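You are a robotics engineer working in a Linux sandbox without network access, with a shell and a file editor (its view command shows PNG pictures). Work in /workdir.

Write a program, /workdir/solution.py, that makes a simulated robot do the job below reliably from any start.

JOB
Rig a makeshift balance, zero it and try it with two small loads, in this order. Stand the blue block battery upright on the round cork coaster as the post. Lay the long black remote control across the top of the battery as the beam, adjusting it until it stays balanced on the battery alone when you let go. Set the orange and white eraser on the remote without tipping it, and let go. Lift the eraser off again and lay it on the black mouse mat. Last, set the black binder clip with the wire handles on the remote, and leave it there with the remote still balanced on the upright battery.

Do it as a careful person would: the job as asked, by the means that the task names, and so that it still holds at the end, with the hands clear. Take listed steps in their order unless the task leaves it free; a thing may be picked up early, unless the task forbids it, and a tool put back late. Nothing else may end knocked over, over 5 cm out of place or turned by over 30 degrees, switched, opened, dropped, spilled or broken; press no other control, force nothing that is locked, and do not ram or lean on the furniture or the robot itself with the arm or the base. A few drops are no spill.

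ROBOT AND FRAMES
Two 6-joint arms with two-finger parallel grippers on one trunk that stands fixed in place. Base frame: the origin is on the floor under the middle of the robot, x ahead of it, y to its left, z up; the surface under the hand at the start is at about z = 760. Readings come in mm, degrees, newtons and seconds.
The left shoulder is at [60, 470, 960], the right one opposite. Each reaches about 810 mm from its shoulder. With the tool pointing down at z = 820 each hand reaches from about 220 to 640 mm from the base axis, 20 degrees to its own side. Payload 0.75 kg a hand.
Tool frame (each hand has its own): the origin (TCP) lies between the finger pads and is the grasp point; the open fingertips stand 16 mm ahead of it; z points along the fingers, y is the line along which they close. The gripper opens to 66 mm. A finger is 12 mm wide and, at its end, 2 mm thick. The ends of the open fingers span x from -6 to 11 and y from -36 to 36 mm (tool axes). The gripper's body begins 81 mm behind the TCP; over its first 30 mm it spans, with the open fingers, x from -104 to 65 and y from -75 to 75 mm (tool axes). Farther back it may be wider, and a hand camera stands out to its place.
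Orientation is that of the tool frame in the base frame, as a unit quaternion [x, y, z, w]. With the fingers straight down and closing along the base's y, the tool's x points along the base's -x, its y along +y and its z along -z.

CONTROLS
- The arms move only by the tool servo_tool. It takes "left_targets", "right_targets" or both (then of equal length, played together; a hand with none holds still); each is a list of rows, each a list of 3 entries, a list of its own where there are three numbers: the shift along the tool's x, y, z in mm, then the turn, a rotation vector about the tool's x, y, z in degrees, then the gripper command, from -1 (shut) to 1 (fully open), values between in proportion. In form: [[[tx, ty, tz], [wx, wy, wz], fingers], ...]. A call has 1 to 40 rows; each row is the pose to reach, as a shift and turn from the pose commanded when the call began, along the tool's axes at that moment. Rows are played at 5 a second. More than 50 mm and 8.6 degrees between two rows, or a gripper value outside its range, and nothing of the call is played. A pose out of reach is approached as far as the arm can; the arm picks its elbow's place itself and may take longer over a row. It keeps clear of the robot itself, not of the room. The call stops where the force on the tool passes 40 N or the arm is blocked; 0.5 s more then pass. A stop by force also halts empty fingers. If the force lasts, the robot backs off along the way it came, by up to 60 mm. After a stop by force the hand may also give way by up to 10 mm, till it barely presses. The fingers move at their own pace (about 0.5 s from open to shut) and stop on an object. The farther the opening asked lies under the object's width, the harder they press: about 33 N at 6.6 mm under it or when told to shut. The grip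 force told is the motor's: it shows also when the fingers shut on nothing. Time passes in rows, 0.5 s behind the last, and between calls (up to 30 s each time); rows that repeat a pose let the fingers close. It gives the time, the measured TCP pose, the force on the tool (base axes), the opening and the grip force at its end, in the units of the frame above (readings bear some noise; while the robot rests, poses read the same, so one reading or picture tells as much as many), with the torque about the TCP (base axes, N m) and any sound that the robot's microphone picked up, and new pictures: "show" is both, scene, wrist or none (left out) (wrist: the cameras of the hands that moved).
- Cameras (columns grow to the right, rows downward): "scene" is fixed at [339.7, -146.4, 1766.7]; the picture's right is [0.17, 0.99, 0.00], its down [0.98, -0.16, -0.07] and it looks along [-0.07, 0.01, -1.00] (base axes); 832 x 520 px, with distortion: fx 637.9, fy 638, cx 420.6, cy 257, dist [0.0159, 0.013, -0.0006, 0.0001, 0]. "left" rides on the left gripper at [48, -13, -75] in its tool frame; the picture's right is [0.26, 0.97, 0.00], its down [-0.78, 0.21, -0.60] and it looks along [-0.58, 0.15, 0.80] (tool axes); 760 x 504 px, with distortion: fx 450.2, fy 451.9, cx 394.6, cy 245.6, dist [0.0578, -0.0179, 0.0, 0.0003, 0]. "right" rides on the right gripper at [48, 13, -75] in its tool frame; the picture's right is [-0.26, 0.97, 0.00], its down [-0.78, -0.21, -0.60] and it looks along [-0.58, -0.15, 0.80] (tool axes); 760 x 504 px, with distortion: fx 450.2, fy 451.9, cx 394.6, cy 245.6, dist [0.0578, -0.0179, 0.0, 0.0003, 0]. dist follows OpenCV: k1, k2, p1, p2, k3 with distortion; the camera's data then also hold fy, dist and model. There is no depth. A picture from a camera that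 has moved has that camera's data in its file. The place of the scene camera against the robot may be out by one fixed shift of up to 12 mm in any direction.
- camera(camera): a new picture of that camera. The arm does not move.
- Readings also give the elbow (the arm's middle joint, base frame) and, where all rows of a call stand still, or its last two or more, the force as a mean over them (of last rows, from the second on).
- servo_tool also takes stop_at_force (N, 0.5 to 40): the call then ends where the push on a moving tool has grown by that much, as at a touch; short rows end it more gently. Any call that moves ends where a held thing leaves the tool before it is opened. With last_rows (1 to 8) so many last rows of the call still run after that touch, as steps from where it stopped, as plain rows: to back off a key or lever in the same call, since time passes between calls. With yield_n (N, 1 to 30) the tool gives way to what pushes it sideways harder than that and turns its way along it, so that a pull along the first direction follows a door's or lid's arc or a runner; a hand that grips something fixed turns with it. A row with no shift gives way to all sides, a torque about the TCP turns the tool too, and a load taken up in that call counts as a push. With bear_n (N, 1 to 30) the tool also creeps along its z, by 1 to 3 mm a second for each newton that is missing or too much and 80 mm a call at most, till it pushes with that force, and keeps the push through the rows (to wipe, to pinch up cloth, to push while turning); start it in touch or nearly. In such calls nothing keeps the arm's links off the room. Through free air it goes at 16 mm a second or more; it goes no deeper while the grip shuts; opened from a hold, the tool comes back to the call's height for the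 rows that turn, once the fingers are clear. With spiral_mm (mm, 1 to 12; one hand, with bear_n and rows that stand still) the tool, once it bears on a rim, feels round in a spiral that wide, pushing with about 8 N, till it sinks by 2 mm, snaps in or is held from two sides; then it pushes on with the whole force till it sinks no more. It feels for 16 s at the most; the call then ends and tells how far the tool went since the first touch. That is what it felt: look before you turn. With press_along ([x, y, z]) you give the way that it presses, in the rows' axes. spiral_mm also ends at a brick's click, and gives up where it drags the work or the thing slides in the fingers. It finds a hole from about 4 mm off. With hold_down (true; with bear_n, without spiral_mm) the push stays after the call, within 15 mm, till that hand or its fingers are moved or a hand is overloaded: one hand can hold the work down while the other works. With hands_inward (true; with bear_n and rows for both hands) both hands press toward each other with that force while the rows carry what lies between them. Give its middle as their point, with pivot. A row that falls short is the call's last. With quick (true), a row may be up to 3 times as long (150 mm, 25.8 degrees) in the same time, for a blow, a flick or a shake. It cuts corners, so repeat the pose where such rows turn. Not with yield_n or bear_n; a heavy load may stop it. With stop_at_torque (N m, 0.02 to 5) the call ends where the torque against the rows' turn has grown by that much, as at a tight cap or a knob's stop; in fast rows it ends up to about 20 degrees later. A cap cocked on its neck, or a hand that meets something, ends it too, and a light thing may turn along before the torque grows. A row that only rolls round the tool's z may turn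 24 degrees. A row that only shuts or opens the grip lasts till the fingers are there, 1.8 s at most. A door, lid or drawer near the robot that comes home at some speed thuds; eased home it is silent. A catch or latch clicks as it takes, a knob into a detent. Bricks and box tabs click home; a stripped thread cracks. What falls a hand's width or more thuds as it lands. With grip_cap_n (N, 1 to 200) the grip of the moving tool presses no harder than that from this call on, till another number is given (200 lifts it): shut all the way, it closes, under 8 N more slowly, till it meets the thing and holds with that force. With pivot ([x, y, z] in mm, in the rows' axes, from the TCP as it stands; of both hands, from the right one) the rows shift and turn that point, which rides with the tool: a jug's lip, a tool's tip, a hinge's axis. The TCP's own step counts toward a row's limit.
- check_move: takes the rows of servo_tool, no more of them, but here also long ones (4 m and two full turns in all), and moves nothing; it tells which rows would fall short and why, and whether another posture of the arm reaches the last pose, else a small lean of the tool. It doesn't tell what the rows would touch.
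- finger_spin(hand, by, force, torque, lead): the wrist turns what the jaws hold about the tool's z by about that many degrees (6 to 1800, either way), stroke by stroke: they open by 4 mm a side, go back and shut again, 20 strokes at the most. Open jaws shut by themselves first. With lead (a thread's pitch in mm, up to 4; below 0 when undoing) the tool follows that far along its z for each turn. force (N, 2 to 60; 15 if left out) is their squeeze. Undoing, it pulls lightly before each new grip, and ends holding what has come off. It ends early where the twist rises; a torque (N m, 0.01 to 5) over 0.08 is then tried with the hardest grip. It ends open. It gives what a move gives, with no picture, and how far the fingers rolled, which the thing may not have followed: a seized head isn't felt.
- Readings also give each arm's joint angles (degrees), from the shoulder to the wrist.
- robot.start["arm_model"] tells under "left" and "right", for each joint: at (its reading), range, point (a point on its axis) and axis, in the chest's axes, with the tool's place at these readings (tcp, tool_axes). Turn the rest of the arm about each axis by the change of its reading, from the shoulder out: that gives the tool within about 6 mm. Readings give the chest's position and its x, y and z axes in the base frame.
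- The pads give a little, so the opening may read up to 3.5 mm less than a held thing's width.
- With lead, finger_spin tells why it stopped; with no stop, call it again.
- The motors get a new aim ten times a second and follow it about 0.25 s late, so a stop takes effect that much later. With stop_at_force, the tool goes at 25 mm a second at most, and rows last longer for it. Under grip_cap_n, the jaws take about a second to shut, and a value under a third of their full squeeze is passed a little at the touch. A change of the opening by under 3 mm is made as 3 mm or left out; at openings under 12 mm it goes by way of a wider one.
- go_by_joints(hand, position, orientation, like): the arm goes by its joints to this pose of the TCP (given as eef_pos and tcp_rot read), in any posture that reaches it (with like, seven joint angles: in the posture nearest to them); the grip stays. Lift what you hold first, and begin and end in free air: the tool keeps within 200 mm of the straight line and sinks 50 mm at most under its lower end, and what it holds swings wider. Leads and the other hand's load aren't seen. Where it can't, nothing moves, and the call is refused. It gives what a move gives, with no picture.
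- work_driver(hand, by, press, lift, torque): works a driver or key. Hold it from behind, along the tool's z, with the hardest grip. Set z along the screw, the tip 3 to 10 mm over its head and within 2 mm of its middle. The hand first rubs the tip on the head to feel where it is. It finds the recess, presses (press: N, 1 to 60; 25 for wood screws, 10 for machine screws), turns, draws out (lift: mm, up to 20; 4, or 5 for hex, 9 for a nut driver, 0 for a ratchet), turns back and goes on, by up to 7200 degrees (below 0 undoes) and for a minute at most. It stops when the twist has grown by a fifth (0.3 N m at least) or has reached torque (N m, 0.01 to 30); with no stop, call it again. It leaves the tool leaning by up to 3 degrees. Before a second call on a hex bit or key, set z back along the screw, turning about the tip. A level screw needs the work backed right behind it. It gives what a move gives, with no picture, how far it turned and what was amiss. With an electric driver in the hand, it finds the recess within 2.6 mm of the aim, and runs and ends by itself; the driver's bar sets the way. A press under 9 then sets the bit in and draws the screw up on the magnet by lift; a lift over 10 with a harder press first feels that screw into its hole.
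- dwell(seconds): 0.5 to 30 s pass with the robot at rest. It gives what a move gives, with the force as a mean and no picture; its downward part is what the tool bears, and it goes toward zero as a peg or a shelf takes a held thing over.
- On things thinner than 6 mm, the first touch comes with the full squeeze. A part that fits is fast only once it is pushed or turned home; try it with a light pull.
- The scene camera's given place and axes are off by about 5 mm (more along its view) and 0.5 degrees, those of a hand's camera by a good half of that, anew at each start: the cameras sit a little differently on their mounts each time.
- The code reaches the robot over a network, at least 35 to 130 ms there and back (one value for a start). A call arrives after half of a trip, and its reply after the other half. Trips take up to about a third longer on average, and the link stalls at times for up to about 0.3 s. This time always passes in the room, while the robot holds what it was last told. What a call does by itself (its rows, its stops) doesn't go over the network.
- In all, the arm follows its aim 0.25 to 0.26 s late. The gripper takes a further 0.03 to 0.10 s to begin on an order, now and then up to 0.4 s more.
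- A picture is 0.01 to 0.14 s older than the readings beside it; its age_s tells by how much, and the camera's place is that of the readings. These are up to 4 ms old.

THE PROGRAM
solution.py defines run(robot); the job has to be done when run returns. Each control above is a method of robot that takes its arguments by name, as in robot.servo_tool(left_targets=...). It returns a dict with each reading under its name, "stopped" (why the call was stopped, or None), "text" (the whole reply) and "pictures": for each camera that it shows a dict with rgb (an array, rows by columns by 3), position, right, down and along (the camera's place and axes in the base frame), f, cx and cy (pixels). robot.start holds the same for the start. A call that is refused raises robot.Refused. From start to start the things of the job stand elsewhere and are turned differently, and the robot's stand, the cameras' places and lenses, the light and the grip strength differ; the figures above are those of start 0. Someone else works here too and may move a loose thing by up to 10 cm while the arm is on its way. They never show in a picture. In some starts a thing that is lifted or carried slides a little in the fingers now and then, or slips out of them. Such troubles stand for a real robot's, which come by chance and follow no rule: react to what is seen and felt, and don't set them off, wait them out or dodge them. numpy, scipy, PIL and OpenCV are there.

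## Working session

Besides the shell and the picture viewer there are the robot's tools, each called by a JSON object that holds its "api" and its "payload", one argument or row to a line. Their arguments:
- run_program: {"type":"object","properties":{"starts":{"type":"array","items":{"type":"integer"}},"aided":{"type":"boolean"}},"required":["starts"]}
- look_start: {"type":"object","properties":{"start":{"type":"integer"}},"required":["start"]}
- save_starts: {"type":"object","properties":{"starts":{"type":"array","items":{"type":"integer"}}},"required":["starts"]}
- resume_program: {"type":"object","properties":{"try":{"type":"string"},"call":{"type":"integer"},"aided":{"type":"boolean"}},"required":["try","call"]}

Start 0 reads:
clock: 0.0
left_eef_pos: [349.2, 56.0, 1000.8]
left_tcp_rot: [0.001, 1.0, 0.005, -0.004]
left_contact_force: [-0.7, 0.5, -0.6]
left_ft_torque: [0.0, -0.01, 0.01]
left_finger_gap: 65.9
left_grip_force: 0.0
left_joint angles: [55.0, 31.7, 0.0, 55.2, 0.1, 94.0, 54.9]
left_elbow: [178.9, 298.9, 1183.9]
right_eef_pos: [262.8, -237.4, 1002.0]
right_tcp_rot: [-0.001, 1.0, -0.002, -0.002]
right_contact_force: [-0.2, 1.3, -0.5]
right_ft_torque: [-0.03, 0.0, 0.02]
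right_finger_gap: 65.9
right_grip_force: 0.0
right_joint angles: [48.9, -8.1, 0.0, 110.4, 0.0, 78.1, 48.8]
right_elbow: [71.1, -458.2, 1265.0]
chest position: [-0.0, 0.0, 960.3]
chest axes: [[1.0, 0.0, 0.0], [0.0, 1.0, 0.0], [0.0, 0.0, 1.0]]
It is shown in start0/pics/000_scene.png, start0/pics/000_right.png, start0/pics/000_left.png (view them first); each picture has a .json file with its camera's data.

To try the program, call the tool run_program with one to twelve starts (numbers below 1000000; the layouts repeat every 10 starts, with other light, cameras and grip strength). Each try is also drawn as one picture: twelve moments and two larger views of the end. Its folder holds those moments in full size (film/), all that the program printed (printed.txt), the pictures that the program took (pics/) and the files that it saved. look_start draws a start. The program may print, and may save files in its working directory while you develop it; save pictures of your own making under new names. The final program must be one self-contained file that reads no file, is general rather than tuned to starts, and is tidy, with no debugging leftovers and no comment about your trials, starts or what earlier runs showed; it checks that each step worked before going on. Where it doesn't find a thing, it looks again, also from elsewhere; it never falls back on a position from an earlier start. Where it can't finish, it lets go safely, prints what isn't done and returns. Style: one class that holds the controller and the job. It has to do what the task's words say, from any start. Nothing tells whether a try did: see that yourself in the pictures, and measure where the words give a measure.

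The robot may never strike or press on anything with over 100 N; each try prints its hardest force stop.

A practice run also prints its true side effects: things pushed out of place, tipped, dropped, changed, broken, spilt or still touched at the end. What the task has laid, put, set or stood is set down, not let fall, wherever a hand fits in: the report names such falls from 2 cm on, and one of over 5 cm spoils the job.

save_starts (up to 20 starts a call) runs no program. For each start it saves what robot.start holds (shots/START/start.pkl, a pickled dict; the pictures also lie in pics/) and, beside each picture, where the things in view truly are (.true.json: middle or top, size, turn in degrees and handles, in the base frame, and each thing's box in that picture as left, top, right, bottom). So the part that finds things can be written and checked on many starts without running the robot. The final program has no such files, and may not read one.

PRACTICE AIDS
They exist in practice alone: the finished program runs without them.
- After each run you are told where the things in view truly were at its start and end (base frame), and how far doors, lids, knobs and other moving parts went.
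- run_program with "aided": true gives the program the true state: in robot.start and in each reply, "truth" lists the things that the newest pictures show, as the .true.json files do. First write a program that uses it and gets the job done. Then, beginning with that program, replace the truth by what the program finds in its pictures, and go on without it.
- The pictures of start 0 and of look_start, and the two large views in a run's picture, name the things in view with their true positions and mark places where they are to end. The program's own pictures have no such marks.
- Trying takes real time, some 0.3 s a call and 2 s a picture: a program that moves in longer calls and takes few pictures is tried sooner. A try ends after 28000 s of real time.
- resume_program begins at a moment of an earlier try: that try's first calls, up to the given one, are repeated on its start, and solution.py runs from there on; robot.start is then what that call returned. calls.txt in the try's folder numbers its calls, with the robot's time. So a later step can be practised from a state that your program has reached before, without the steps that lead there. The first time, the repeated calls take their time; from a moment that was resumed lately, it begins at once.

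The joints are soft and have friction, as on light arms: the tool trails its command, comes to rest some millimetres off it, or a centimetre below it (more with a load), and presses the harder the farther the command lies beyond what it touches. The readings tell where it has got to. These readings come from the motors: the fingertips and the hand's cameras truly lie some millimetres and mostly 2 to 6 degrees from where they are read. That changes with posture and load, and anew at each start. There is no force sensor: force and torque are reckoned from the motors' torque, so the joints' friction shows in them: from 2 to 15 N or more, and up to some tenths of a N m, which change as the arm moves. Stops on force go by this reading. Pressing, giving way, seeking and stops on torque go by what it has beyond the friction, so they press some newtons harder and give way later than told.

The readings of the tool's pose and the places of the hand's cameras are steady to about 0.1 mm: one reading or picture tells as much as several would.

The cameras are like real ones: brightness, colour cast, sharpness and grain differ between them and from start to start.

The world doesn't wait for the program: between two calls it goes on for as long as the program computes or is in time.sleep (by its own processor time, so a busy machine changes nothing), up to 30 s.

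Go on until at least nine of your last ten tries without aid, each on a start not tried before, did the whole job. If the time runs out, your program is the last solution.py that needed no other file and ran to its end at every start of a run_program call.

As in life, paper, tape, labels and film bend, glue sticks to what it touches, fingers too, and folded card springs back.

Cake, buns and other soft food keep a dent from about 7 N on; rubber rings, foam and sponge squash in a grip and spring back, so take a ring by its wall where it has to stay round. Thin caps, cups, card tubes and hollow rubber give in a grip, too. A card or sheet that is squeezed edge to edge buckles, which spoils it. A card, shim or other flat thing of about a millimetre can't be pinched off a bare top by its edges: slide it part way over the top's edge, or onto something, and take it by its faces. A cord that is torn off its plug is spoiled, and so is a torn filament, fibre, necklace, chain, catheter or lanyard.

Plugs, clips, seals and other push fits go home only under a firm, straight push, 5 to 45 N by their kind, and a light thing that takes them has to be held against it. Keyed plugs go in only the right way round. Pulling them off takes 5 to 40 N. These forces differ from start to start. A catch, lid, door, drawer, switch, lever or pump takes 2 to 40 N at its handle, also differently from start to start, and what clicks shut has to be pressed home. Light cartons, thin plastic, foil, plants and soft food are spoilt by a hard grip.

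```bash
cd /workdir; ls -laR . | head -50; cat start0/pics/*.json; nproc; free -g; python3 -c "import cv2, scipy, numpy; print(cv2.__version__, scipy.__version__, numpy.__version__)"
```

```text
.:
total 16
drwxr-xr-x  4 agent agent 4096 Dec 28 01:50 .
drwxr-xr-x 22 root  root  4096 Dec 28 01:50 ..
drwxr-xr-x  2 agent agent 4096 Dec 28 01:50 pics
drwxr-xr-x  3 agent agent 4096 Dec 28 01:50 start0

./pics:
total 8
drwxr-xr-x 2 agent agent 4096 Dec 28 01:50 .
drwxr-xr-x 4 agent agent 4096 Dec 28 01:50 ..

./start0:
total 12
drwxr-xr-x 3 agent agent 4096 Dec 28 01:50 .
drwxr-xr-x 4 agent agent 4096 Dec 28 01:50 ..
drwxr-xr-x 2 agent agent 4096 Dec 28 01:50 pics

./start0/pics:
total 1628
drwxr-xr-x 2 agent agent   4096 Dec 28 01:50 .
drwxr-xr-x 3 agent agent   4096 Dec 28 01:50 ..
-rw-r--r-- 1 agent agent    269 Jan  1  1970 000_left.json
-rw-r--r-- 1 agent agent 581592 Jan  1  1970 000_left.png
-rw-r--r-- 1 agent agent    274 Jan  1  1970 000_right.json
-rw-r--r-- 1 agent agent 504477 Jan  1  1970 000_right.png
-rw-r--r-- 1 agent agent    273 Jan  1  1970 000_scene.json
-rw-r--r-- 1 agent agent 553818 Jan  1  1970 000_scene.png
{"position": [302.1, 42.3, 1076.2], "right": [-0.2561, 0.9665, 0.0118], "down": [0.7809, 0.1997, 0.5918], "along": [0.5697, 0.1608, -0.806], "f": 450.2, "cx": 394.6, "cy": 245.6, "fy": 451.9, "dist": [0.0578, -0.0179, 0.0, 0.0003, 0], "model": "radial", "age_s": 0.034}{"position": [214.0, -224.9, 1077.1], "right": [0.2533, 0.9674, -0.0055], "down": [0.7781, -0.2003, 0.5954], "along": [0.5749, -0.1551, -0.8034], "f": 450.2, "cx": 394.6, "cy": 245.6, "fy": 451.9, "dist": [0.0578, -0.0179, 0.0, 0.0003, 0], "model": "radial", "age_s": 0.039}{"position": [339.7, -146.4, 1766.7], "right": [0.1652, 0.9863, 0.0], "down": [0.9836, -0.1648, -0.0735], "along":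 [-0.0725, 0.0121, -0.9973], "f": 637.9, "cx": 420.6, "cy": 257.0, "fy": 638.0, "dist": [0.0159, 0.013, -0.0006, 0.0001, 0], "model": "radial", "age_s": 0.099}2
               total        used        free      shared  buff/cache   available
Mem:               3           0           3           0           0           3
Swap:              0           0           0
4.12.0 1.16.1 2.3.5
```

View /workdir/start0/pics/000_scene.png

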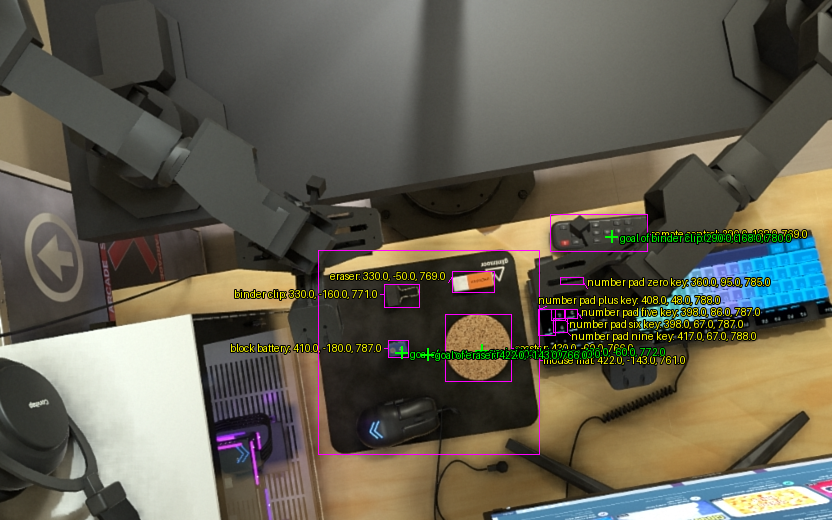

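View /workdir/start0/pics/000_right.png

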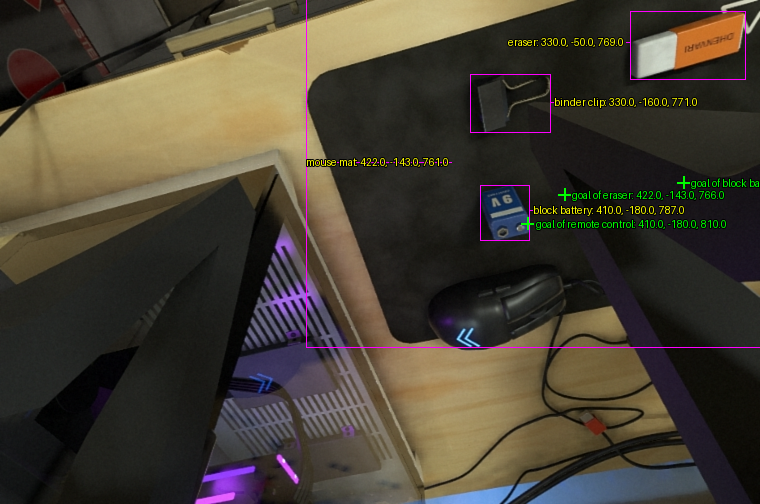

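View /workdir/start0/pics/000_left.png

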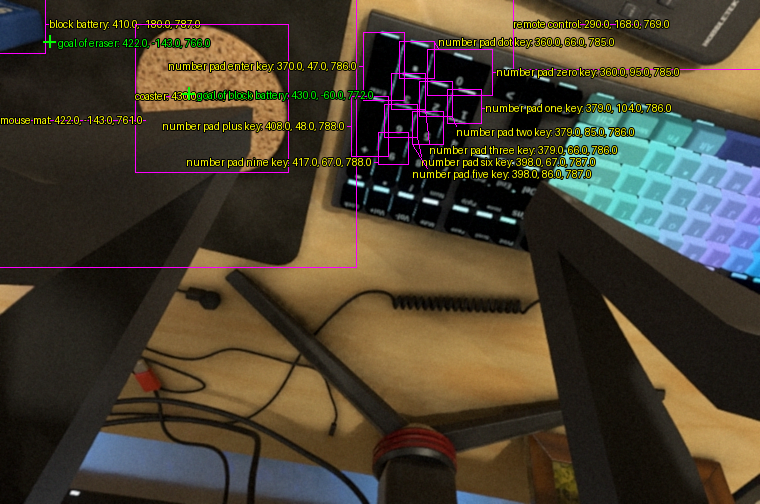

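{"api": "save_starts", "payload": {
  "starts": [0,1,2,3,4,5,6,7,8,9,10,11,12,13,14,15,16,17,18,19]
}}

```text
shots/0: start.pkl, pics/000_scene.true.json, pics/000_right.true.json, pics/000_left.true.json
shots/1: start.pkl, pics/000_scene.true.json, pics/000_right.true.json, pics/000_left.true.json
shots/2: start.pkl, pics/000_scene.true.json, pics/000_right.true.json, pics/000_left.true.json
shots/3: start.pkl, pics/000_scene.true.json, pics/000_right.true.json, pics/000_left.true.json
shots/4: start.pkl, pics/000_scene.true.json, pics/000_right.true.json, pics/000_left.true.json
shots/5: start.pkl, pics/000_scene.true.json, pics/000_right.true.json, pics/000_left.true.json
shots/6: start.pkl, pics/000_scene.true.json, pics/000_right.true.json, pics/000_left.true.json
shots/7: start.pkl, pics/000_scene.true.json, pics/000_right.true.json, pics/000_left.true.json
shots/8: start.pkl, pics/000_scene.true.json, pics/000_right.true.json, pics/000_left.true.json
shots/9: start.pkl, pics/000_scene.true.json, pics/000_right.true.json, pics/000_left.true.json
shots/10: start.pkl, pics/000_scene.true.json, pics/000_right.true.json, pics/000_left.true.json
shots/11: start.pkl, pics/000_scene.true.json, pics/000_right.true.json, pics/000_left.true.json
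shots/12: start.pkl, pics/000_scene.true.json, pics/000_right.true.json, pics/000_left.true.json
shots/13: start.pkl, pics/000_scene.true.json, pics/000_right.true.json, pics/000_left.true.json
shots/14: start.pkl, pics/000_scene.true.json, pics/000_right.true.json, pics/000_left.true.json
shots/15: start.pkl, pics/000_scene.true.json, pics/000_right.true.json, pics/000_left.true.json
shots/16: start.pkl, pics/000_scene.true.json, pics/000_right.true.json, pics/000_left.true.json
shots/17: start.pkl, pics/000_scene.true.json, pics/000_right.true.json, pics/000_left.true.json
shots/18: start.pkl, pics/000_scene.true.json, pics/000_right.true.json, pics/000_left.true.json
shots/19: start.pkl, pics/000_scene.true.json, pics/000_right.true.json, pics/000_left.true.json
```

```bash
cd /workdir; ls shots/0 shots/0/pics; cat shots/0/pics/000_scene.true.json; echo; python3 -c "
import pickle
d=pickle.load(open('shots/0/start.pkl','rb'))
for k,v in d.items():
    if k=='pictures':
        for c,p in v.items():
            print(c,{a:(b if a!='rgb' else b.shape) for a,b in p.items()})
    else: print(k,repr(v))
"
```

```text
shots/0:
pics
start.pkl

shots/0/pics:
000_left.json
000_left.png
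000_left.true.json
000_right.json
000_right.png
000_right.true.json
000_scene.json
000_scene.png
000_scene.true.json
{"time_s": 0.0, "things": [{"name": "block battery", "centre": [410.0, -180.0, 787.0], "size": [26.0, 18.0, 48.0], "yaw": -90.0, "tilt": 0, "foot_top_z": [763.0, 811.0], "box": [388, 340, 408, 357]}, {"name": "coaster", "centre": [430.0, -60.0, 766.0], "size": [100.0, 100.0, 6.0], "yaw": -90.0, "tilt": 0, "foot_top_z": [763.0, 769.0], "box": [445, 314, 511, 381]}, {"name": "remote control", "centre": [290.0, 168.0, 769.0], "size": [46.0, 175.0, 17.0], "yaw": 175.0, "tilt": 0, "foot_top_z": [760.0, 777.0], "box": [550, 214, 647, 251]}, {"name": "eraser", "centre": [330.0, -50.0, 769.0], "size": [62.0, 22.0, 12.0], "yaw": -90.0, "tilt": 0, "foot_top_z": [763.0, 775.0], "box": [452, 271, 494, 292]}, {"name": "mouse mat", "centre": [422.0, -143.0, 761.0], "size": [320.0, 274.0, 3.0], "yaw": -91.0, "tilt": 0, "foot_top_z": [760.0, 763.0], "box": [318, 250, 539, 454]}, {"name": "binder clip", "centre": [330.0, -160.0, 771.0], "size": [32.0, 53.0, 17.0], "yaw": 0.0, "tilt": 0, "foot_top_z": [763.0, 780.0], "box": [384, 284, 419, 307]}, {"name": "number pad enter key", "centre": [370.0, 47.0, 786.0], "handles": [[370.0, 47.0, 791.0]], "moves": "slides", "axis": [0.0, 0.0, -1.0], "now": -0.0, "shut_open": [0.0, 4.0]}, {"name": "number pad dot key", "centre": [360.0, 66.0, 785.0], "handles": [[360.0, 66.0, 790.0]], "moves": "slides", "axis": [0.0, 0.0, -1.0], "now": -0.0, "shut_open": [0.0, 4.0]}, {"name": "number pad three key", "centre": [379.0, 66.0, 786.0], "handles": [[379.0, 66.0, 792.0]], "moves": "slides", "axis": [0.0, 0.0, -1.0], "now": -0.0, "shut_open": [0.0, 4.0]}, {"name": "number pad two key", "centre": [379.0, 85.0, 786.0], "handles": [[379.0, 85.0,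 792.0]], "moves": "slides", "axis": [0.0, 0.0, -1.0], "now": -0.0, "shut_open": [0.0, 4.0]}, {"name": "number pad zero key", "centre": [360.0, 95.0, 785.0], "handles": [[360.0, 95.0, 790.0]], "moves": "slides", "axis": [0.0, 0.0, -1.0], "now": -0.0, "shut_open": [0.0, 4.0], "box": [560, 277, 583, 284]}, {"name": "number pad six key", "centre": [398.0, 67.0, 787.0], "handles": [[398.0, 67.0, 793.0]], "moves": "slides", "axis": [0.0, 0.0, -1.0], "now": -0.0, "shut_open": [0.0, 4.0], "box": [551, 309, 565, 320]}, {"name": "number pad plus key", "centre": [408.0, 48.0, 788.0], "handles": [[408.0, 48.0, 793.0]], "moves": "slides", "axis": [0.0, 0.0, -1.0], "now": -0.0, "shut_open": [0.0, 4.0], "box": [538, 309, 555, 335]}, {"name": "number pad five key", "centre": [398.0, 86.0, 787.0], "handles": [[398.0, 86.0, 793.0]], "moves": "slides", "axis": [0.0, 0.0, -1.0], "now": -0.0, "shut_open": [0.0, 4.0], "box": [564, 309, 577, 318]}, {"name": "number pad one key", "centre": [379.0, 104.0, 786.0], "handles": [[379.0, 104.0, 792.0]], "moves": "slides", "axis": [0.0, 0.0, -1.0], "now": -0.0, "shut_open": [0.0, 4.0]}, {"name": "number pad nine key", "centre": [417.0, 67.0, 788.0], "handles": [[417.0, 67.0, 794.0]], "moves": "slides", "axis": [0.0, 0.0, -1.0], "now": -0.0, "shut_open": [0.0, 4.0], "box": [553, 318, 567, 332]}]}
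stopped None
text 'clock: 0.0\nleft_eef_pos: [349.2, 56.0, 1000.8]\nleft_tcp_rot: [0.001, 1.0, 0.005, -0.004]\nleft_contact_force: [-0.7, 0.5, -0.6]\nleft_ft_torque: [0.0, -0.01, 0.01]\nleft_finger_gap: 65.9\nleft_grip_force: 0.0\nleft_joint angles: [55.0, 31.7, 0.0, 55.2, 0.1, 94.0, 54.9]\nleft_elbow: [178.9, 298.9, 1183.9]\nright_eef_pos: [262.8, -237.4, 1002.0]\nright_tcp_rot: [-0.001, 1.0, -0.002, -0.002]\nright_contact_force: [-0.2, 1.3, -0.5]\nright_ft_torque: [-0.03, 0.0, 0.02]\nright_finger_gap: 65.9\nright_grip_force: 0.0\nright_joint angles: [48.9, -8.1, 0.0, 110.4, 0.0, 78.1, 48.8]\nright_elbow: [71.1, -458.2, 1265.0]\nchest position: [-0.0, 0.0, 960.3]\nchest axes: [[1.0, 0.0, 0.0], [0.0, 1.0, 0.0], [0.0, 0.0, 1.0]]'
clock 0.0
left_eef_pos [349.2, 56.0, 1000.8]
left_tcp_rot [0.001, 1.0, 0.005, -0.004]
left_contact_force [-0.7, 0.5, -0.6]
left_ft_torque [0.0, -0.01, 0.01]
left_finger_gap 65.9
left_grip_force 0.0
left_joint angles [55.0, 31.7, 0.0, 55.2, 0.1, 94.0, 54.9]
left_elbow [178.9, 298.9, 1183.9]
right_eef_pos [262.8, -237.4, 1002.0]
right_tcp_rot [-0.001, 1.0, -0.002, -0.002]
right_contact_force [-0.2, 1.3, -0.5]
right_ft_torque [-0.03, 0.0, 0.02]
right_finger_gap 65.9
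right_grip_force 0.0
right_joint angles [48.9, -8.1, 0.0, 110.4, 0.0, 78.1, 48.8]
right_elbow [71.1, -458.2, 1265.0]
chest position [-0.0, 0.0, 960.3]
chest axes [[1.0, 0.0, 0.0], [0.0, 1.0, 0.0], [0.0, 0.0, 1.0]]
scene {'position': array([ 339.7, -146.4, 1766.7]), 'right': array([0.1652, 0.9863, 0.    ]), 'down': array([ 0.9836, -0.1648, -0.0735]), 'along': array([-0.0725,  0.0121, -0.9973]), 'f': 637.9, 'cx': 420.6, 'cy': 257.0, 'fy': 638.0, 'dist': array([ 0.0159,  0.013 , -0.0006,  0.0001,  0.    ]), 'model': 'radial', 'age_s': 0.099, 'rgb': (520, 832, 3)}
right {'position': array([ 214. , -224.9, 1077.1]), 'right': array([ 0.2533,  0.9674, -0.0055]), 'down': array([ 0.7781, -0.2003,  0.5954]), 'along': array([ 0.5749, -0.1551, -0.8034]), 'f': 450.2, 'cx': 394.6, 'cy': 245.6, 'fy': 451.9, 'dist': array([ 0.0578, -0.0179,  0.    ,  0.0003,  0.    ]), 'model': 'radial', 'age_s': 0.039, 'rgb': (504, 760, 3)}
left {'position': array([ 302.1,   42.3, 1076.2]), 'right': array([-0.2561,  0.9665,  0.0118]), 'down': array([0.7809, 0.1997, 0.5918]), 'along': array([ 0.5697,  0.1608, -0.806 ]), 'f': 450.2, 'cx': 394.6, 'cy': 245.6, 'fy': 451.9, 'dist': array([ 0.0578, -0.0179,  0.    ,  0.0003,  0.    ]), 'model': 'radial', 'age_s': 0.034, 'rgb': (504, 760, 3)}
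arm_model {'left': {'at': [55.02, 31.66, 0.0, 55.17, 0.12, 94.0, 54.91], 'range': [[-175.0, 175.0], [-104.0, 70.0], [0.0, 0.0], [2.0, 178.0], [-175.0, 175.0], [-105.0, 126.0], [-175.0, 175.0]], 'point': [[60.0, 470.0, -48.0], [60.0, 470.0, 0.0], [60.0, 470.0, 0.0], [179.3, 299.4, 224.1], [293.8, 135.8, 235.1], [351.0, 54.0, 240.7], [350.0, 55.1, 135.9]], 'axis': [[0.0, 0.0, -1.0], [0.8194, 0.5732, 0.0], [0.0, 0.0, 0.0], [0.8194, 0.5732, 0.0], [-0.5724, 0.8181, -0.0553], [0.8195, 0.5731, -0.002], [0.01, -0.0107, 0.9999]], 'slides': [False, False, False, False, False, False, False], 'tcp': [349.1, 56.1, 40.9], 'tool_axes': [[-1.0, 0.0012, 0.0092], [0.0013, 0.9999, 0.0107], [-0.0092, 0.0107, -0.9999]]}, 'right': {'at': [48.9, -8.12, 0.0, 110.39, 0.03, 78.07, 48.79], 'range': [[-175.0, 175.0], [-104.0, 70.0], [0.0, 0.0], [2.0, 178.0], [-175.0, 175.0], [-105.0, 126.0], [-175.0, 175.0]], 'point': [[60.0, -470.0, -48.1], [60.0, -470.0, 0.0], [60.0, -470.0, 0.0], [70.9, -457.5, 305.4], [199.3, -310.2, 262.9], [263.6, -236.6, 241.7], [263.1, -237.0, 136.9]], 'axis': [[0.0, 0.0, 1.0], [-0.7536, 0.6573, 0.0], [0.0, 0.0, 0.0], [-0.7536, 0.6573, 0.0], [0.6423, 0.7364, -0.2125], [-0.7535, 0.6574, 0.0005], [-0.0043, -0.0042, -1.0]], 'slides': [False, False, False, False, False, False, False], 'tcp': [262.8, -237.4, 41.9], 'tool_axes': [[-1.0, -0.0011, 0.0035], [-0.0011, 1.0, -0.0042], [-0.0035, -0.0042, -1.0]]}}
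```

```bash
cd /workdir; python3 -c "
import json,pickle
for s in range(20):
    d=pickle.load(open(f'shots/{s}/start.pkl','rb'))
    th={}
    for c in ['scene','left','right']:
        for t in json.load(open(f'shots/{s}/pics/000_{c}.true.json'))['things']:
            th[t['name']]=t
    print(s,'L',d['left_eef_pos'],'R',d['right_eef_pos'],'cam',d['pictures']['scene']['position'],d['pictures']['scene']['along'],d['pictures']['scene']['f'],d['pictures']['scene']['rgb'].shape, d['pictures']['left']['rgb'].shape, d['pictures']['left']['f'])
    for n,t in th.items():
        if 'key' in n: continue
        print('    ',n,t['centre'],t.get('size'),t.get('yaw'),t.get('tilt'),t.get('foot_top_z'))
"
python3 -c "
import cv2,numpy as np
for k in range(3):
    ims=[cv2.imread(f'/workdir/shots/{s}/pics/000_scene.png') for s in range(4*k,4*k+4)]
    cv2.imwrite(f'/workdir/pics/m{k}.png',np.vstack([np.hstack(ims[:2]),np.hstack(ims[2:])]))
"
```

```text
0 L [349.2, 56.0, 1000.8] R [262.8, -237.4, 1002.0] cam [ 339.7 -146.4 1766.7] [-0.0725  0.0121 -0.9973] 637.9 (520, 832, 3) (504, 760, 3) 450.2
     block battery [410.0, -180.0, 787.0] [26.0, 18.0, 48.0] -90.0 0 [763.0, 811.0]
     coaster [430.0, -60.0, 766.0] [100.0, 100.0, 6.0] -90.0 0 [763.0, 769.0]
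     remote control [290.0, 168.0, 769.0] [46.0, 175.0, 17.0] 175.0 0 [760.0, 777.0]
     eraser [330.0, -50.0, 769.0] [62.0, 22.0, 12.0] -90.0 0 [763.0, 775.0]
     mouse mat [422.0, -143.0, 761.0] [320.0, 274.0, 3.0] -91.0 0 [760.0, 763.0]
     binder clip [330.0, -160.0, 771.0] [32.0, 53.0, 17.0] 0.0 0 [763.0, 780.0]
1 L [281.4, 70.2, 1067.4] R [313.8, -164.3, 1087.4] cam [ 355.7   68.3 1770.4] [-0.0442 -0.1475 -0.9881] 589.5 (520, 832, 3) (504, 760, 3) 450.2
     block battery [410.0, -130.0, 787.0] [26.0, 18.0, 48.0] -90.0 0 [763.0, 811.0]
     coaster [430.0, -10.0, 766.0] [100.0, 100.0, 6.0] -90.0 0 [763.0, 769.0]
     remote control [274.0, 205.0, 769.0] [46.0, 175.0, 17.0] 5.0 0 [760.0, 777.0]
     eraser [330.0, 0.0, 769.0] [62.0, 22.0, 12.0] -90.0 0 [763.0, 775.0]
     mouse mat [421.0, -93.0, 761.0] [320.0, 274.0, 3.0] -91.0 0 [760.0, 763.0]
     binder clip [330.0, -110.0, 771.0] [32.0, 53.0, 17.0] 0.0 0 [763.0, 780.0]
     computer glass door [549.0, -281.0, 996.0] None None None None
2 L [350.6, 52.3, 1024.9] R [330.9, -256.0, 1083.9] cam [ 636.6  -12.6 1734.3] [-0.3324 -0.0376 -0.9424] 699.6 (520, 832, 3) (504, 760, 3) 450.2
     block battery [460.0, -180.0, 787.0] [26.0, 18.0, 48.0] -90.0 0 [763.0, 811.0]
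     coaster [480.0, -60.0, 766.0] [100.0, 100.0, 6.0] -90.0 0 [763.0, 769.0]
     remote control [323.0, 170.0, 769.0] [46.0, 175.0, 17.0] -175.0 0 [760.0, 777.0]
     eraser [380.0, -50.0, 769.0] [62.0, 22.0, 12.0] -90.0 0 [763.0, 775.0]
     mouse mat [471.0, -143.0, 761.0] [320.0, 274.0, 3.0] -91.0 0 [760.0, 763.0]
     binder clip [380.0, -160.0, 771.0] [32.0, 53.0, 17.0] 0.0 0 [763.0, 780.0]
3 L [352.5, 27.9, 960.4] R [277.2, -220.6, 1009.1] cam [  36.9    2.1 1707.7] [ 0.3172 -0.0405 -0.9475] 699.6 (520, 832, 3) (504, 760, 3) 450.2
     block battery [410.0, -180.0, 787.0] [26.0, 18.0, 48.0] -90.0 0 [763.0, 811.0]
     coaster [430.0, -60.0, 766.0] [100.0, 100.0, 6.0] -90.0 0 [763.0, 769.0]
     remote control [283.0, 124.0, 769.0] [46.0, 175.0, 17.0] 13.0 0 [760.0, 777.0]
     eraser [330.0, -50.0, 769.0] [62.0, 22.0, 12.0] -90.0 0 [763.0, 775.0]
     mouse mat [422.0, -143.0, 761.0] [320.0, 274.0, 3.0] -91.0 0 [760.0, 763.0]
     binder clip [330.0, -160.0, 771.0] [32.0, 53.0, 17.0] 0.0 0 [763.0, 780.0]
4 L [281.6, 71.1, 1068.6] R [292.5, -198.9, 1086.0] cam [ 722.3   47.6 2047.1] [-0.3509 -0.0474 -0.9352] 699.6 (520, 832, 3) (504, 760, 3) 450.2
     block battery [410.0, -130.0, 787.0] [26.0, 18.0, 48.0] -90.0 0 [763.0, 811.0]
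     coaster [430.0, -10.0, 766.0] [100.0, 100.0, 6.0] -90.0 0 [763.0, 769.0]
     remote control [279.0, 190.0, 769.0] [46.0, 175.0, 17.0] -172.0 0 [760.0, 777.0]
     eraser [330.0, 0.0, 769.0] [62.0, 22.0, 12.0] -90.0 0 [763.0, 775.0]
     mouse mat [421.0, -93.0, 761.0] [320.0, 274.0, 3.0] -91.0 0 [760.0, 763.0]
     binder clip [330.0, -110.0, 771.0] [32.0, 53.0, 17.0] 0.0 0 [763.0, 780.0]
     computer glass door [549.0, -281.0, 996.0] None None None None
     headset [438.0, -420.0, 1258.0] [168.0, 213.0, 107.0] -90.0 0 [1205.0, 1312.0]
5 L [397.6, 126.9, 961.1] R [308.5, -173.6, 1034.6] cam [ 238.    -4.4 1747.6] [ 0.1121  0.0102 -0.9936] 699.6 (520, 832, 3) (504, 760, 3) 450.2
     block battery [460.0, -130.0, 787.0] [26.0, 18.0, 48.0] -90.0 0 [763.0, 811.0]
     coaster [480.0, -10.0, 766.0] [100.0, 100.0, 6.0] -90.0 0 [763.0, 769.0]
     remote control [336.0, 164.0, 769.0] [46.0, 175.0, 17.0] -179.0 0 [760.0, 777.0]
     eraser [380.0, 0.0, 769.0] [62.0, 22.0, 12.0] -90.0 0 [763.0, 775.0]
     mouse mat [471.0, -93.0, 761.0] [320.0, 274.0, 3.0] -91.0 0 [760.0, 763.0]
     binder clip [380.0, -110.0, 771.0] [32.0, 53.0, 17.0] 0.0 0 [763.0, 780.0]
6 L [336.5, 111.5, 1046.7] R [295.5, -194.3, 1007.8] cam [  -6.7   31.2 1692.4] [ 0.371  -0.0287 -0.9282] 699.6 (520, 832, 3) (504, 760, 3) 450.2
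     block battery [410.0, -130.0, 787.0] [26.0, 18.0, 48.0] -90.0 0 [763.0, 811.0]
     coaster [430.0, -10.0, 766.0] [100.0, 100.0, 6.0] -90.0 0 [763.0, 769.0]
     remote control [285.0, 171.0, 769.0] [46.0, 175.0, 17.0] 175.0 0 [760.0, 777.0]
     eraser [330.0, 0.0, 769.0] [62.0, 22.0, 12.0] -90.0 0 [763.0, 775.0]
     mouse mat [421.0, -93.0, 761.0] [320.0, 274.0, 3.0] -91.0 0 [760.0, 763.0]
     binder clip [330.0, -110.0, 771.0] [32.0, 53.0, 17.0] 0.0 0 [763.0, 780.0]
7 L [330.9, 125.5, 1014.0] R [312.2, -166.2, 1056.4] cam [ 710.6  266.7 2032.6] [-0.2854 -0.279  -0.9169] 699.6 (520, 832, 3) (504, 760, 3) 450.2
     block battery [460.0, -130.0, 787.0] [26.0, 18.0, 48.0] -90.0 0 [763.0, 811.0]
     coaster [480.0, -10.0, 766.0] [100.0, 100.0, 6.0] -90.0 0 [763.0, 769.0]
     remote control [330.0, 177.0, 769.0] [46.0, 175.0, 17.0] 5.0 0 [760.0, 777.0]
     eraser [380.0, 0.0, 769.0] [62.0, 22.0, 12.0] -90.0 0 [763.0, 775.0]
     mouse mat [471.0, -93.0, 761.0] [320.0, 274.0, 3.0] -91.0 0 [760.0, 763.0]
     binder clip [380.0, -110.0, 771.0] [32.0, 53.0, 17.0] 0.0 0 [763.0, 780.0]
8 L [283.0, 65.3, 1087.4] R [323.2, -143.1, 1005.0] cam [ 558.4  134.3 1730.2] [-0.2341 -0.2442 -0.941 ] 699.6 (520, 832, 3) (504, 760, 3) 450.2
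     block battery [460.0, -130.0, 787.0] [26.0, 18.0, 48.0] -90.0 0 [763.0, 811.0]
     coaster [480.0, -10.0, 766.0] [100.0, 100.0, 6.0] -90.0 0 [763.0, 769.0]
     remote control [329.0, 173.0, 769.0] [46.0, 175.0, 17.0] -169.0 0 [760.0, 777.0]
     eraser [380.0, 0.0, 769.0] [62.0, 22.0, 12.0] -90.0 0 [763.0, 775.0]
     mouse mat [472.0, -93.0, 761.0] [320.0, 274.0, 3.0] -91.0 0 [760.0, 763.0]
     binder clip [380.0, -110.0, 771.0] [32.0, 53.0, 17.0] 0.0 0 [763.0, 780.0]
     forward thumb button [538.0, -141.0, 784.0] None None None None
     back thumb button [539.0, -157.0, 784.0] None None None None
     computer glass door [599.0, -281.0, 996.0] None None None None
     left mouse button [552.0, -119.0, 789.0] None None None None
     scroll wheel [567.0, -118.0, 786.0] None None None None
     computer mouse [570.0, -150.0, 783.0] [67.0, 127.0, 41.0] 0.0 0 [763.0, 804.0]
9 L [284.9, 56.9, 1049.1] R [348.6, -231.4, 1082.5] cam [ 587.4 -155.6 2085.4] [-0.1587  0.0726 -0.9847] 699.6 (520, 832, 3) (504, 760, 3) 450.2
     block battery [460.0, -180.0, 787.0] [26.0, 18.0, 48.0] -90.0 0 [763.0, 811.0]
     coaster [480.0, -60.0, 766.0] [100.0, 100.0, 6.0] -90.0 0 [763.0, 769.0]
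     remote control [330.0, 121.0, 769.0] [46.0, 175.0, 17.0] -10.0 0 [760.0, 777.0]
     eraser [380.0, -50.0, 769.0] [62.0, 22.0, 12.0] -90.0 0 [763.0, 775.0]
     mouse mat [471.0, -143.0, 761.0] [320.0, 274.0, 3.0] -91.0 0 [760.0, 763.0]
     binder clip [380.0, -160.0, 771.0] [32.0, 53.0, 17.0] 0.0 0 [763.0, 780.0]
     computer glass door [599.0, -331.0, 996.0] None None None None
10 L [349.0, 57.1, 1025.8] R [351.0, -225.9, 989.8] cam [ 123.3   56.2 1747.3] [ 0.2225 -0.0932 -0.9705] 699.6 (520, 832, 3) (504, 760, 3) 450.2
     block battery [410.0, -180.0, 787.0] [26.0, 18.0, 48.0] -90.0 0 [763.0, 811.0]
     coaster [430.0, -60.0, 766.0] [100.0, 100.0, 6.0] -90.0 0 [763.0, 769.0]
     remote control [290.0, 168.0, 769.0] [46.0, 175.0, 17.0] 175.0 0 [760.0, 777.0]
     eraser [330.0, -50.0, 769.0] [62.0, 22.0, 12.0] -90.0 0 [763.0, 775.0]
     mouse mat [421.0, -143.0, 761.0] [320.0, 274.0, 3.0] -91.0 0 [760.0, 763.0]
     binder clip [330.0, -160.0, 771.0] [32.0, 53.0, 17.0] 0.0 0 [763.0, 780.0]
     computer glass door [549.0, -331.0, 996.0] None None None None
11 L [347.0, 69.2, 998.9] R [314.2, -162.5, 1050.0] cam [ 566.2    9.8 1735.9] [-0.2976 -0.0022 -0.9547] 675.6 (520, 832, 3) (504, 760, 3) 450.2
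     block battery [410.0, -130.0, 787.0] [26.0, 18.0, 48.0] -90.0 0 [763.0, 811.0]
     coaster [430.0, -10.0, 766.0] [100.0, 100.0, 6.0] -90.0 0 [763.0, 769.0]
     remote control [274.0, 205.0, 769.0] [46.0, 175.0, 17.0] 5.0 0 [760.0, 777.0]
     eraser [330.0, 0.0, 769.0] [62.0, 22.0, 12.0] -90.0 0 [763.0, 775.0]
     mouse mat [421.0, -93.0, 761.0] [320.0, 274.0, 3.0] -91.0 0 [760.0, 763.0]
     binder clip [330.0, -110.0, 771.0] [32.0, 53.0, 17.0] 0.0 0 [763.0, 780.0]
12 L [281.9, 71.3, 1088.5] R [297.8, -192.7, 1092.5] cam [ 694.   -39.9 1712.9] [-0.3739  0.0021 -0.9275] 670.9 (520, 832, 3) (504, 760, 3) 450.2
     block battery [460.0, -180.0, 787.0] [26.0, 18.0, 48.0] -90.0 0 [763.0, 811.0]
     coaster [480.0, -60.0, 766.0] [100.0, 100.0, 6.0] -90.0 0 [763.0, 769.0]
     remote control [323.0, 170.0, 769.0] [46.0, 175.0, 17.0] -175.0 0 [760.0, 777.0]
     eraser [380.0, -50.0, 769.0] [62.0, 22.0, 12.0] -90.0 0 [763.0, 775.0]
     mouse mat [471.0, -143.0, 761.0] [320.0, 274.0, 3.0] -91.0 0 [760.0, 763.0]
     binder clip [380.0, -160.0, 771.0] [32.0, 53.0, 17.0] 0.0 0 [763.0, 780.0]
13 L [352.0, 34.1, 982.3] R [347.3, -231.6, 1086.6] cam [  67.2 -240.7 1695.2] [ 0.2647  0.2171 -0.9396] 699.6 (520, 832, 3) (504, 760, 3) 450.2
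     block battery [410.0, -180.0, 787.0] [26.0, 18.0, 48.0] -90.0 0 [763.0, 811.0]
     coaster [430.0, -60.0, 766.0] [100.0, 100.0, 6.0] -90.0 0 [763.0, 769.0]
     remote control [283.0, 124.0, 769.0] [46.0, 175.0, 17.0] 13.0 0 [760.0, 777.0]
     eraser [330.0, -50.0, 769.0] [62.0, 22.0, 12.0] -90.0 0 [763.0, 775.0]
     mouse mat [421.0, -143.0, 761.0] [320.0, 274.0, 3.0] -91.0 0 [760.0, 763.0]
     binder clip [330.0, -160.0, 771.0] [32.0, 53.0, 17.0] 0.0 0 [763.0, 780.0]
14 L [346.7, 72.6, 1006.1] R [378.1, -176.5, 991.2] cam [ 237.7   -9.2 1763.2] [ 0.0581 -0.015  -0.9982] 699.6 (520, 832, 3) (504, 760, 3) 450.2
     block battery [410.0, -130.0, 787.0] [26.0, 18.0, 48.0] -90.0 0 [763.0, 811.0]
     coaster [430.0, -10.0, 766.0] [100.0, 100.0, 6.0] -90.0 0 [763.0, 769.0]
     remote control [279.0, 190.0, 769.0] [46.0, 175.0, 17.0] -172.0 0 [760.0, 777.0]
     eraser [330.0, 0.0, 769.0] [62.0, 22.0, 12.0] -90.0 0 [763.0, 775.0]
     mouse mat [421.0, -93.0, 761.0] [320.0, 274.0, 3.0] -91.0 0 [760.0, 763.0]
     binder clip [330.0, -110.0, 771.0] [32.0, 53.0, 17.0] 0.0 0 [763.0, 780.0]
     computer glass door [549.0, -281.0, 996.0] None None None None
15 L [335.9, 110.5, 1047.9] R [305.4, -180.5, 1041.3] cam [ 626.3 -137.3 1706.3] [-0.2819  0.0992 -0.9543] 576.5 (520, 832, 3) (504, 760, 3) 450.2
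     block battery [460.0, -130.0, 787.0] [26.0, 18.0, 48.0] -90.0 0 [763.0, 811.0]
     coaster [480.0, -10.0, 766.0] [100.0, 100.0, 6.0] -90.0 0 [763.0, 769.0]
     remote control [336.0, 164.0, 769.0] [46.0, 175.0, 17.0] -179.0 0 [760.0, 777.0]
     eraser [380.0, 0.0, 769.0] [62.0, 22.0, 12.0] -90.0 0 [763.0, 775.0]
     mouse mat [472.0, -93.0, 761.0] [320.0, 274.0, 3.0] -91.0 0 [760.0, 763.0]
     binder clip [380.0, -110.0, 771.0] [32.0, 53.0, 17.0] 0.0 0 [763.0, 780.0]
16 L [334.9, 115.8, 989.7] R [301.7, -185.1, 1028.8] cam [ 137.6   57.4 1738.3] [ 0.1951 -0.0563 -0.9792] 699.6 (520, 832, 3) (504, 760, 3) 450.2
     block battery [410.0, -130.0, 787.0] [26.0, 18.0, 48.0] -90.0 0 [763.0, 811.0]
     coaster [430.0, -10.0, 766.0] [100.0, 100.0, 6.0] -90.0 0 [763.0, 769.0]
     remote control [285.0, 171.0, 769.0] [46.0, 175.0, 17.0] 175.0 0 [760.0, 777.0]
     eraser [330.0, 0.0, 769.0] [62.0, 22.0, 12.0] -90.0 0 [763.0, 775.0]
     mouse mat [422.0, -93.0, 761.0] [320.0, 274.0, 3.0] -91.0 0 [760.0, 763.0]
     binder clip [330.0, -110.0, 771.0] [32.0, 53.0, 17.0] 0.0 0 [763.0, 780.0]
17 L [341.7, 93.6, 1033.6] R [291.9, -200.1, 998.5] cam [ 229.2 -199.  1724.9] [ 0.153   0.1555 -0.9759] 699.6 (520, 832, 3) (504, 760, 3) 450.2
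     block battery [460.0, -130.0, 787.0] [26.0, 18.0, 48.0] -90.0 0 [763.0, 811.0]
     coaster [480.0, -10.0, 766.0] [100.0, 100.0, 6.0] -90.0 0 [763.0, 769.0]
     remote control [330.0, 177.0, 769.0] [46.0, 175.0, 17.0] 5.0 0 [760.0, 777.0]
     eraser [380.0, 0.0, 769.0] [62.0, 22.0, 12.0] -90.0 0 [763.0, 775.0]
     mouse mat [471.0, -93.0, 761.0] [320.0, 274.0, 3.0] -91.0 0 [760.0, 763.0]
     binder clip [380.0, -110.0, 771.0] [32.0, 53.0, 17.0] 0.0 0 [763.0, 780.0]
18 L [273.3, 98.6, 1074.2] R [321.0, -148.6, 1042.0] cam [ 464.8   58.6 1755. ] [-0.1216 -0.1598 -0.9796] 699.6 (520, 832, 3) (504, 760, 3) 450.2
     block battery [460.0, -130.0, 787.0] [26.0, 18.0, 48.0] -90.0 0 [763.0, 811.0]
     coaster [480.0, -10.0, 766.0] [100.0, 100.0, 6.0] -90.0 0 [763.0, 769.0]
     remote control [329.0, 173.0, 769.0] [46.0, 175.0, 17.0] -169.0 0 [760.0, 777.0]
     eraser [380.0, 0.0, 769.0] [62.0, 22.0, 12.0] -90.0 0 [763.0, 775.0]
     mouse mat [471.0, -93.0, 761.0] [320.0, 274.0, 3.0] -91.0 0 [760.0, 763.0]
     binder clip [380.0, -110.0, 771.0] [32.0, 53.0, 17.0] 0.0 0 [763.0, 780.0]
     computer glass door [599.0, -281.0, 996.0] None None None None
19 L [352.2, 39.2, 994.8] R [336.8, -246.4, 1045.9] cam [ 570.5   90.2 1724.5] [-0.2408 -0.2446 -0.9393] 699.6 (520, 832, 3) (504, 760, 3) 450.2
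     block battery [460.0, -180.0, 787.0] [26.0, 18.0, 48.0] -90.0 0 [763.0, 811.0]
     coaster [480.0, -60.0, 766.0] [100.0, 100.0, 6.0] -90.0 0 [763.0, 769.0]
     remote control [330.0, 121.0, 769.0] [46.0, 175.0, 17.0] -10.0 0 [760.0, 777.0]
     eraser [380.0, -50.0, 769.0] [62.0, 22.0, 12.0] -90.0 0 [763.0, 775.0]
     mouse mat [471.0, -143.0, 761.0] [320.0, 274.0, 3.0] -91.0 0 [760.0, 763.0]
     binder clip [380.0, -160.0, 771.0] [32.0, 53.0, 17.0] 0.0 0 [763.0, 780.0]
```

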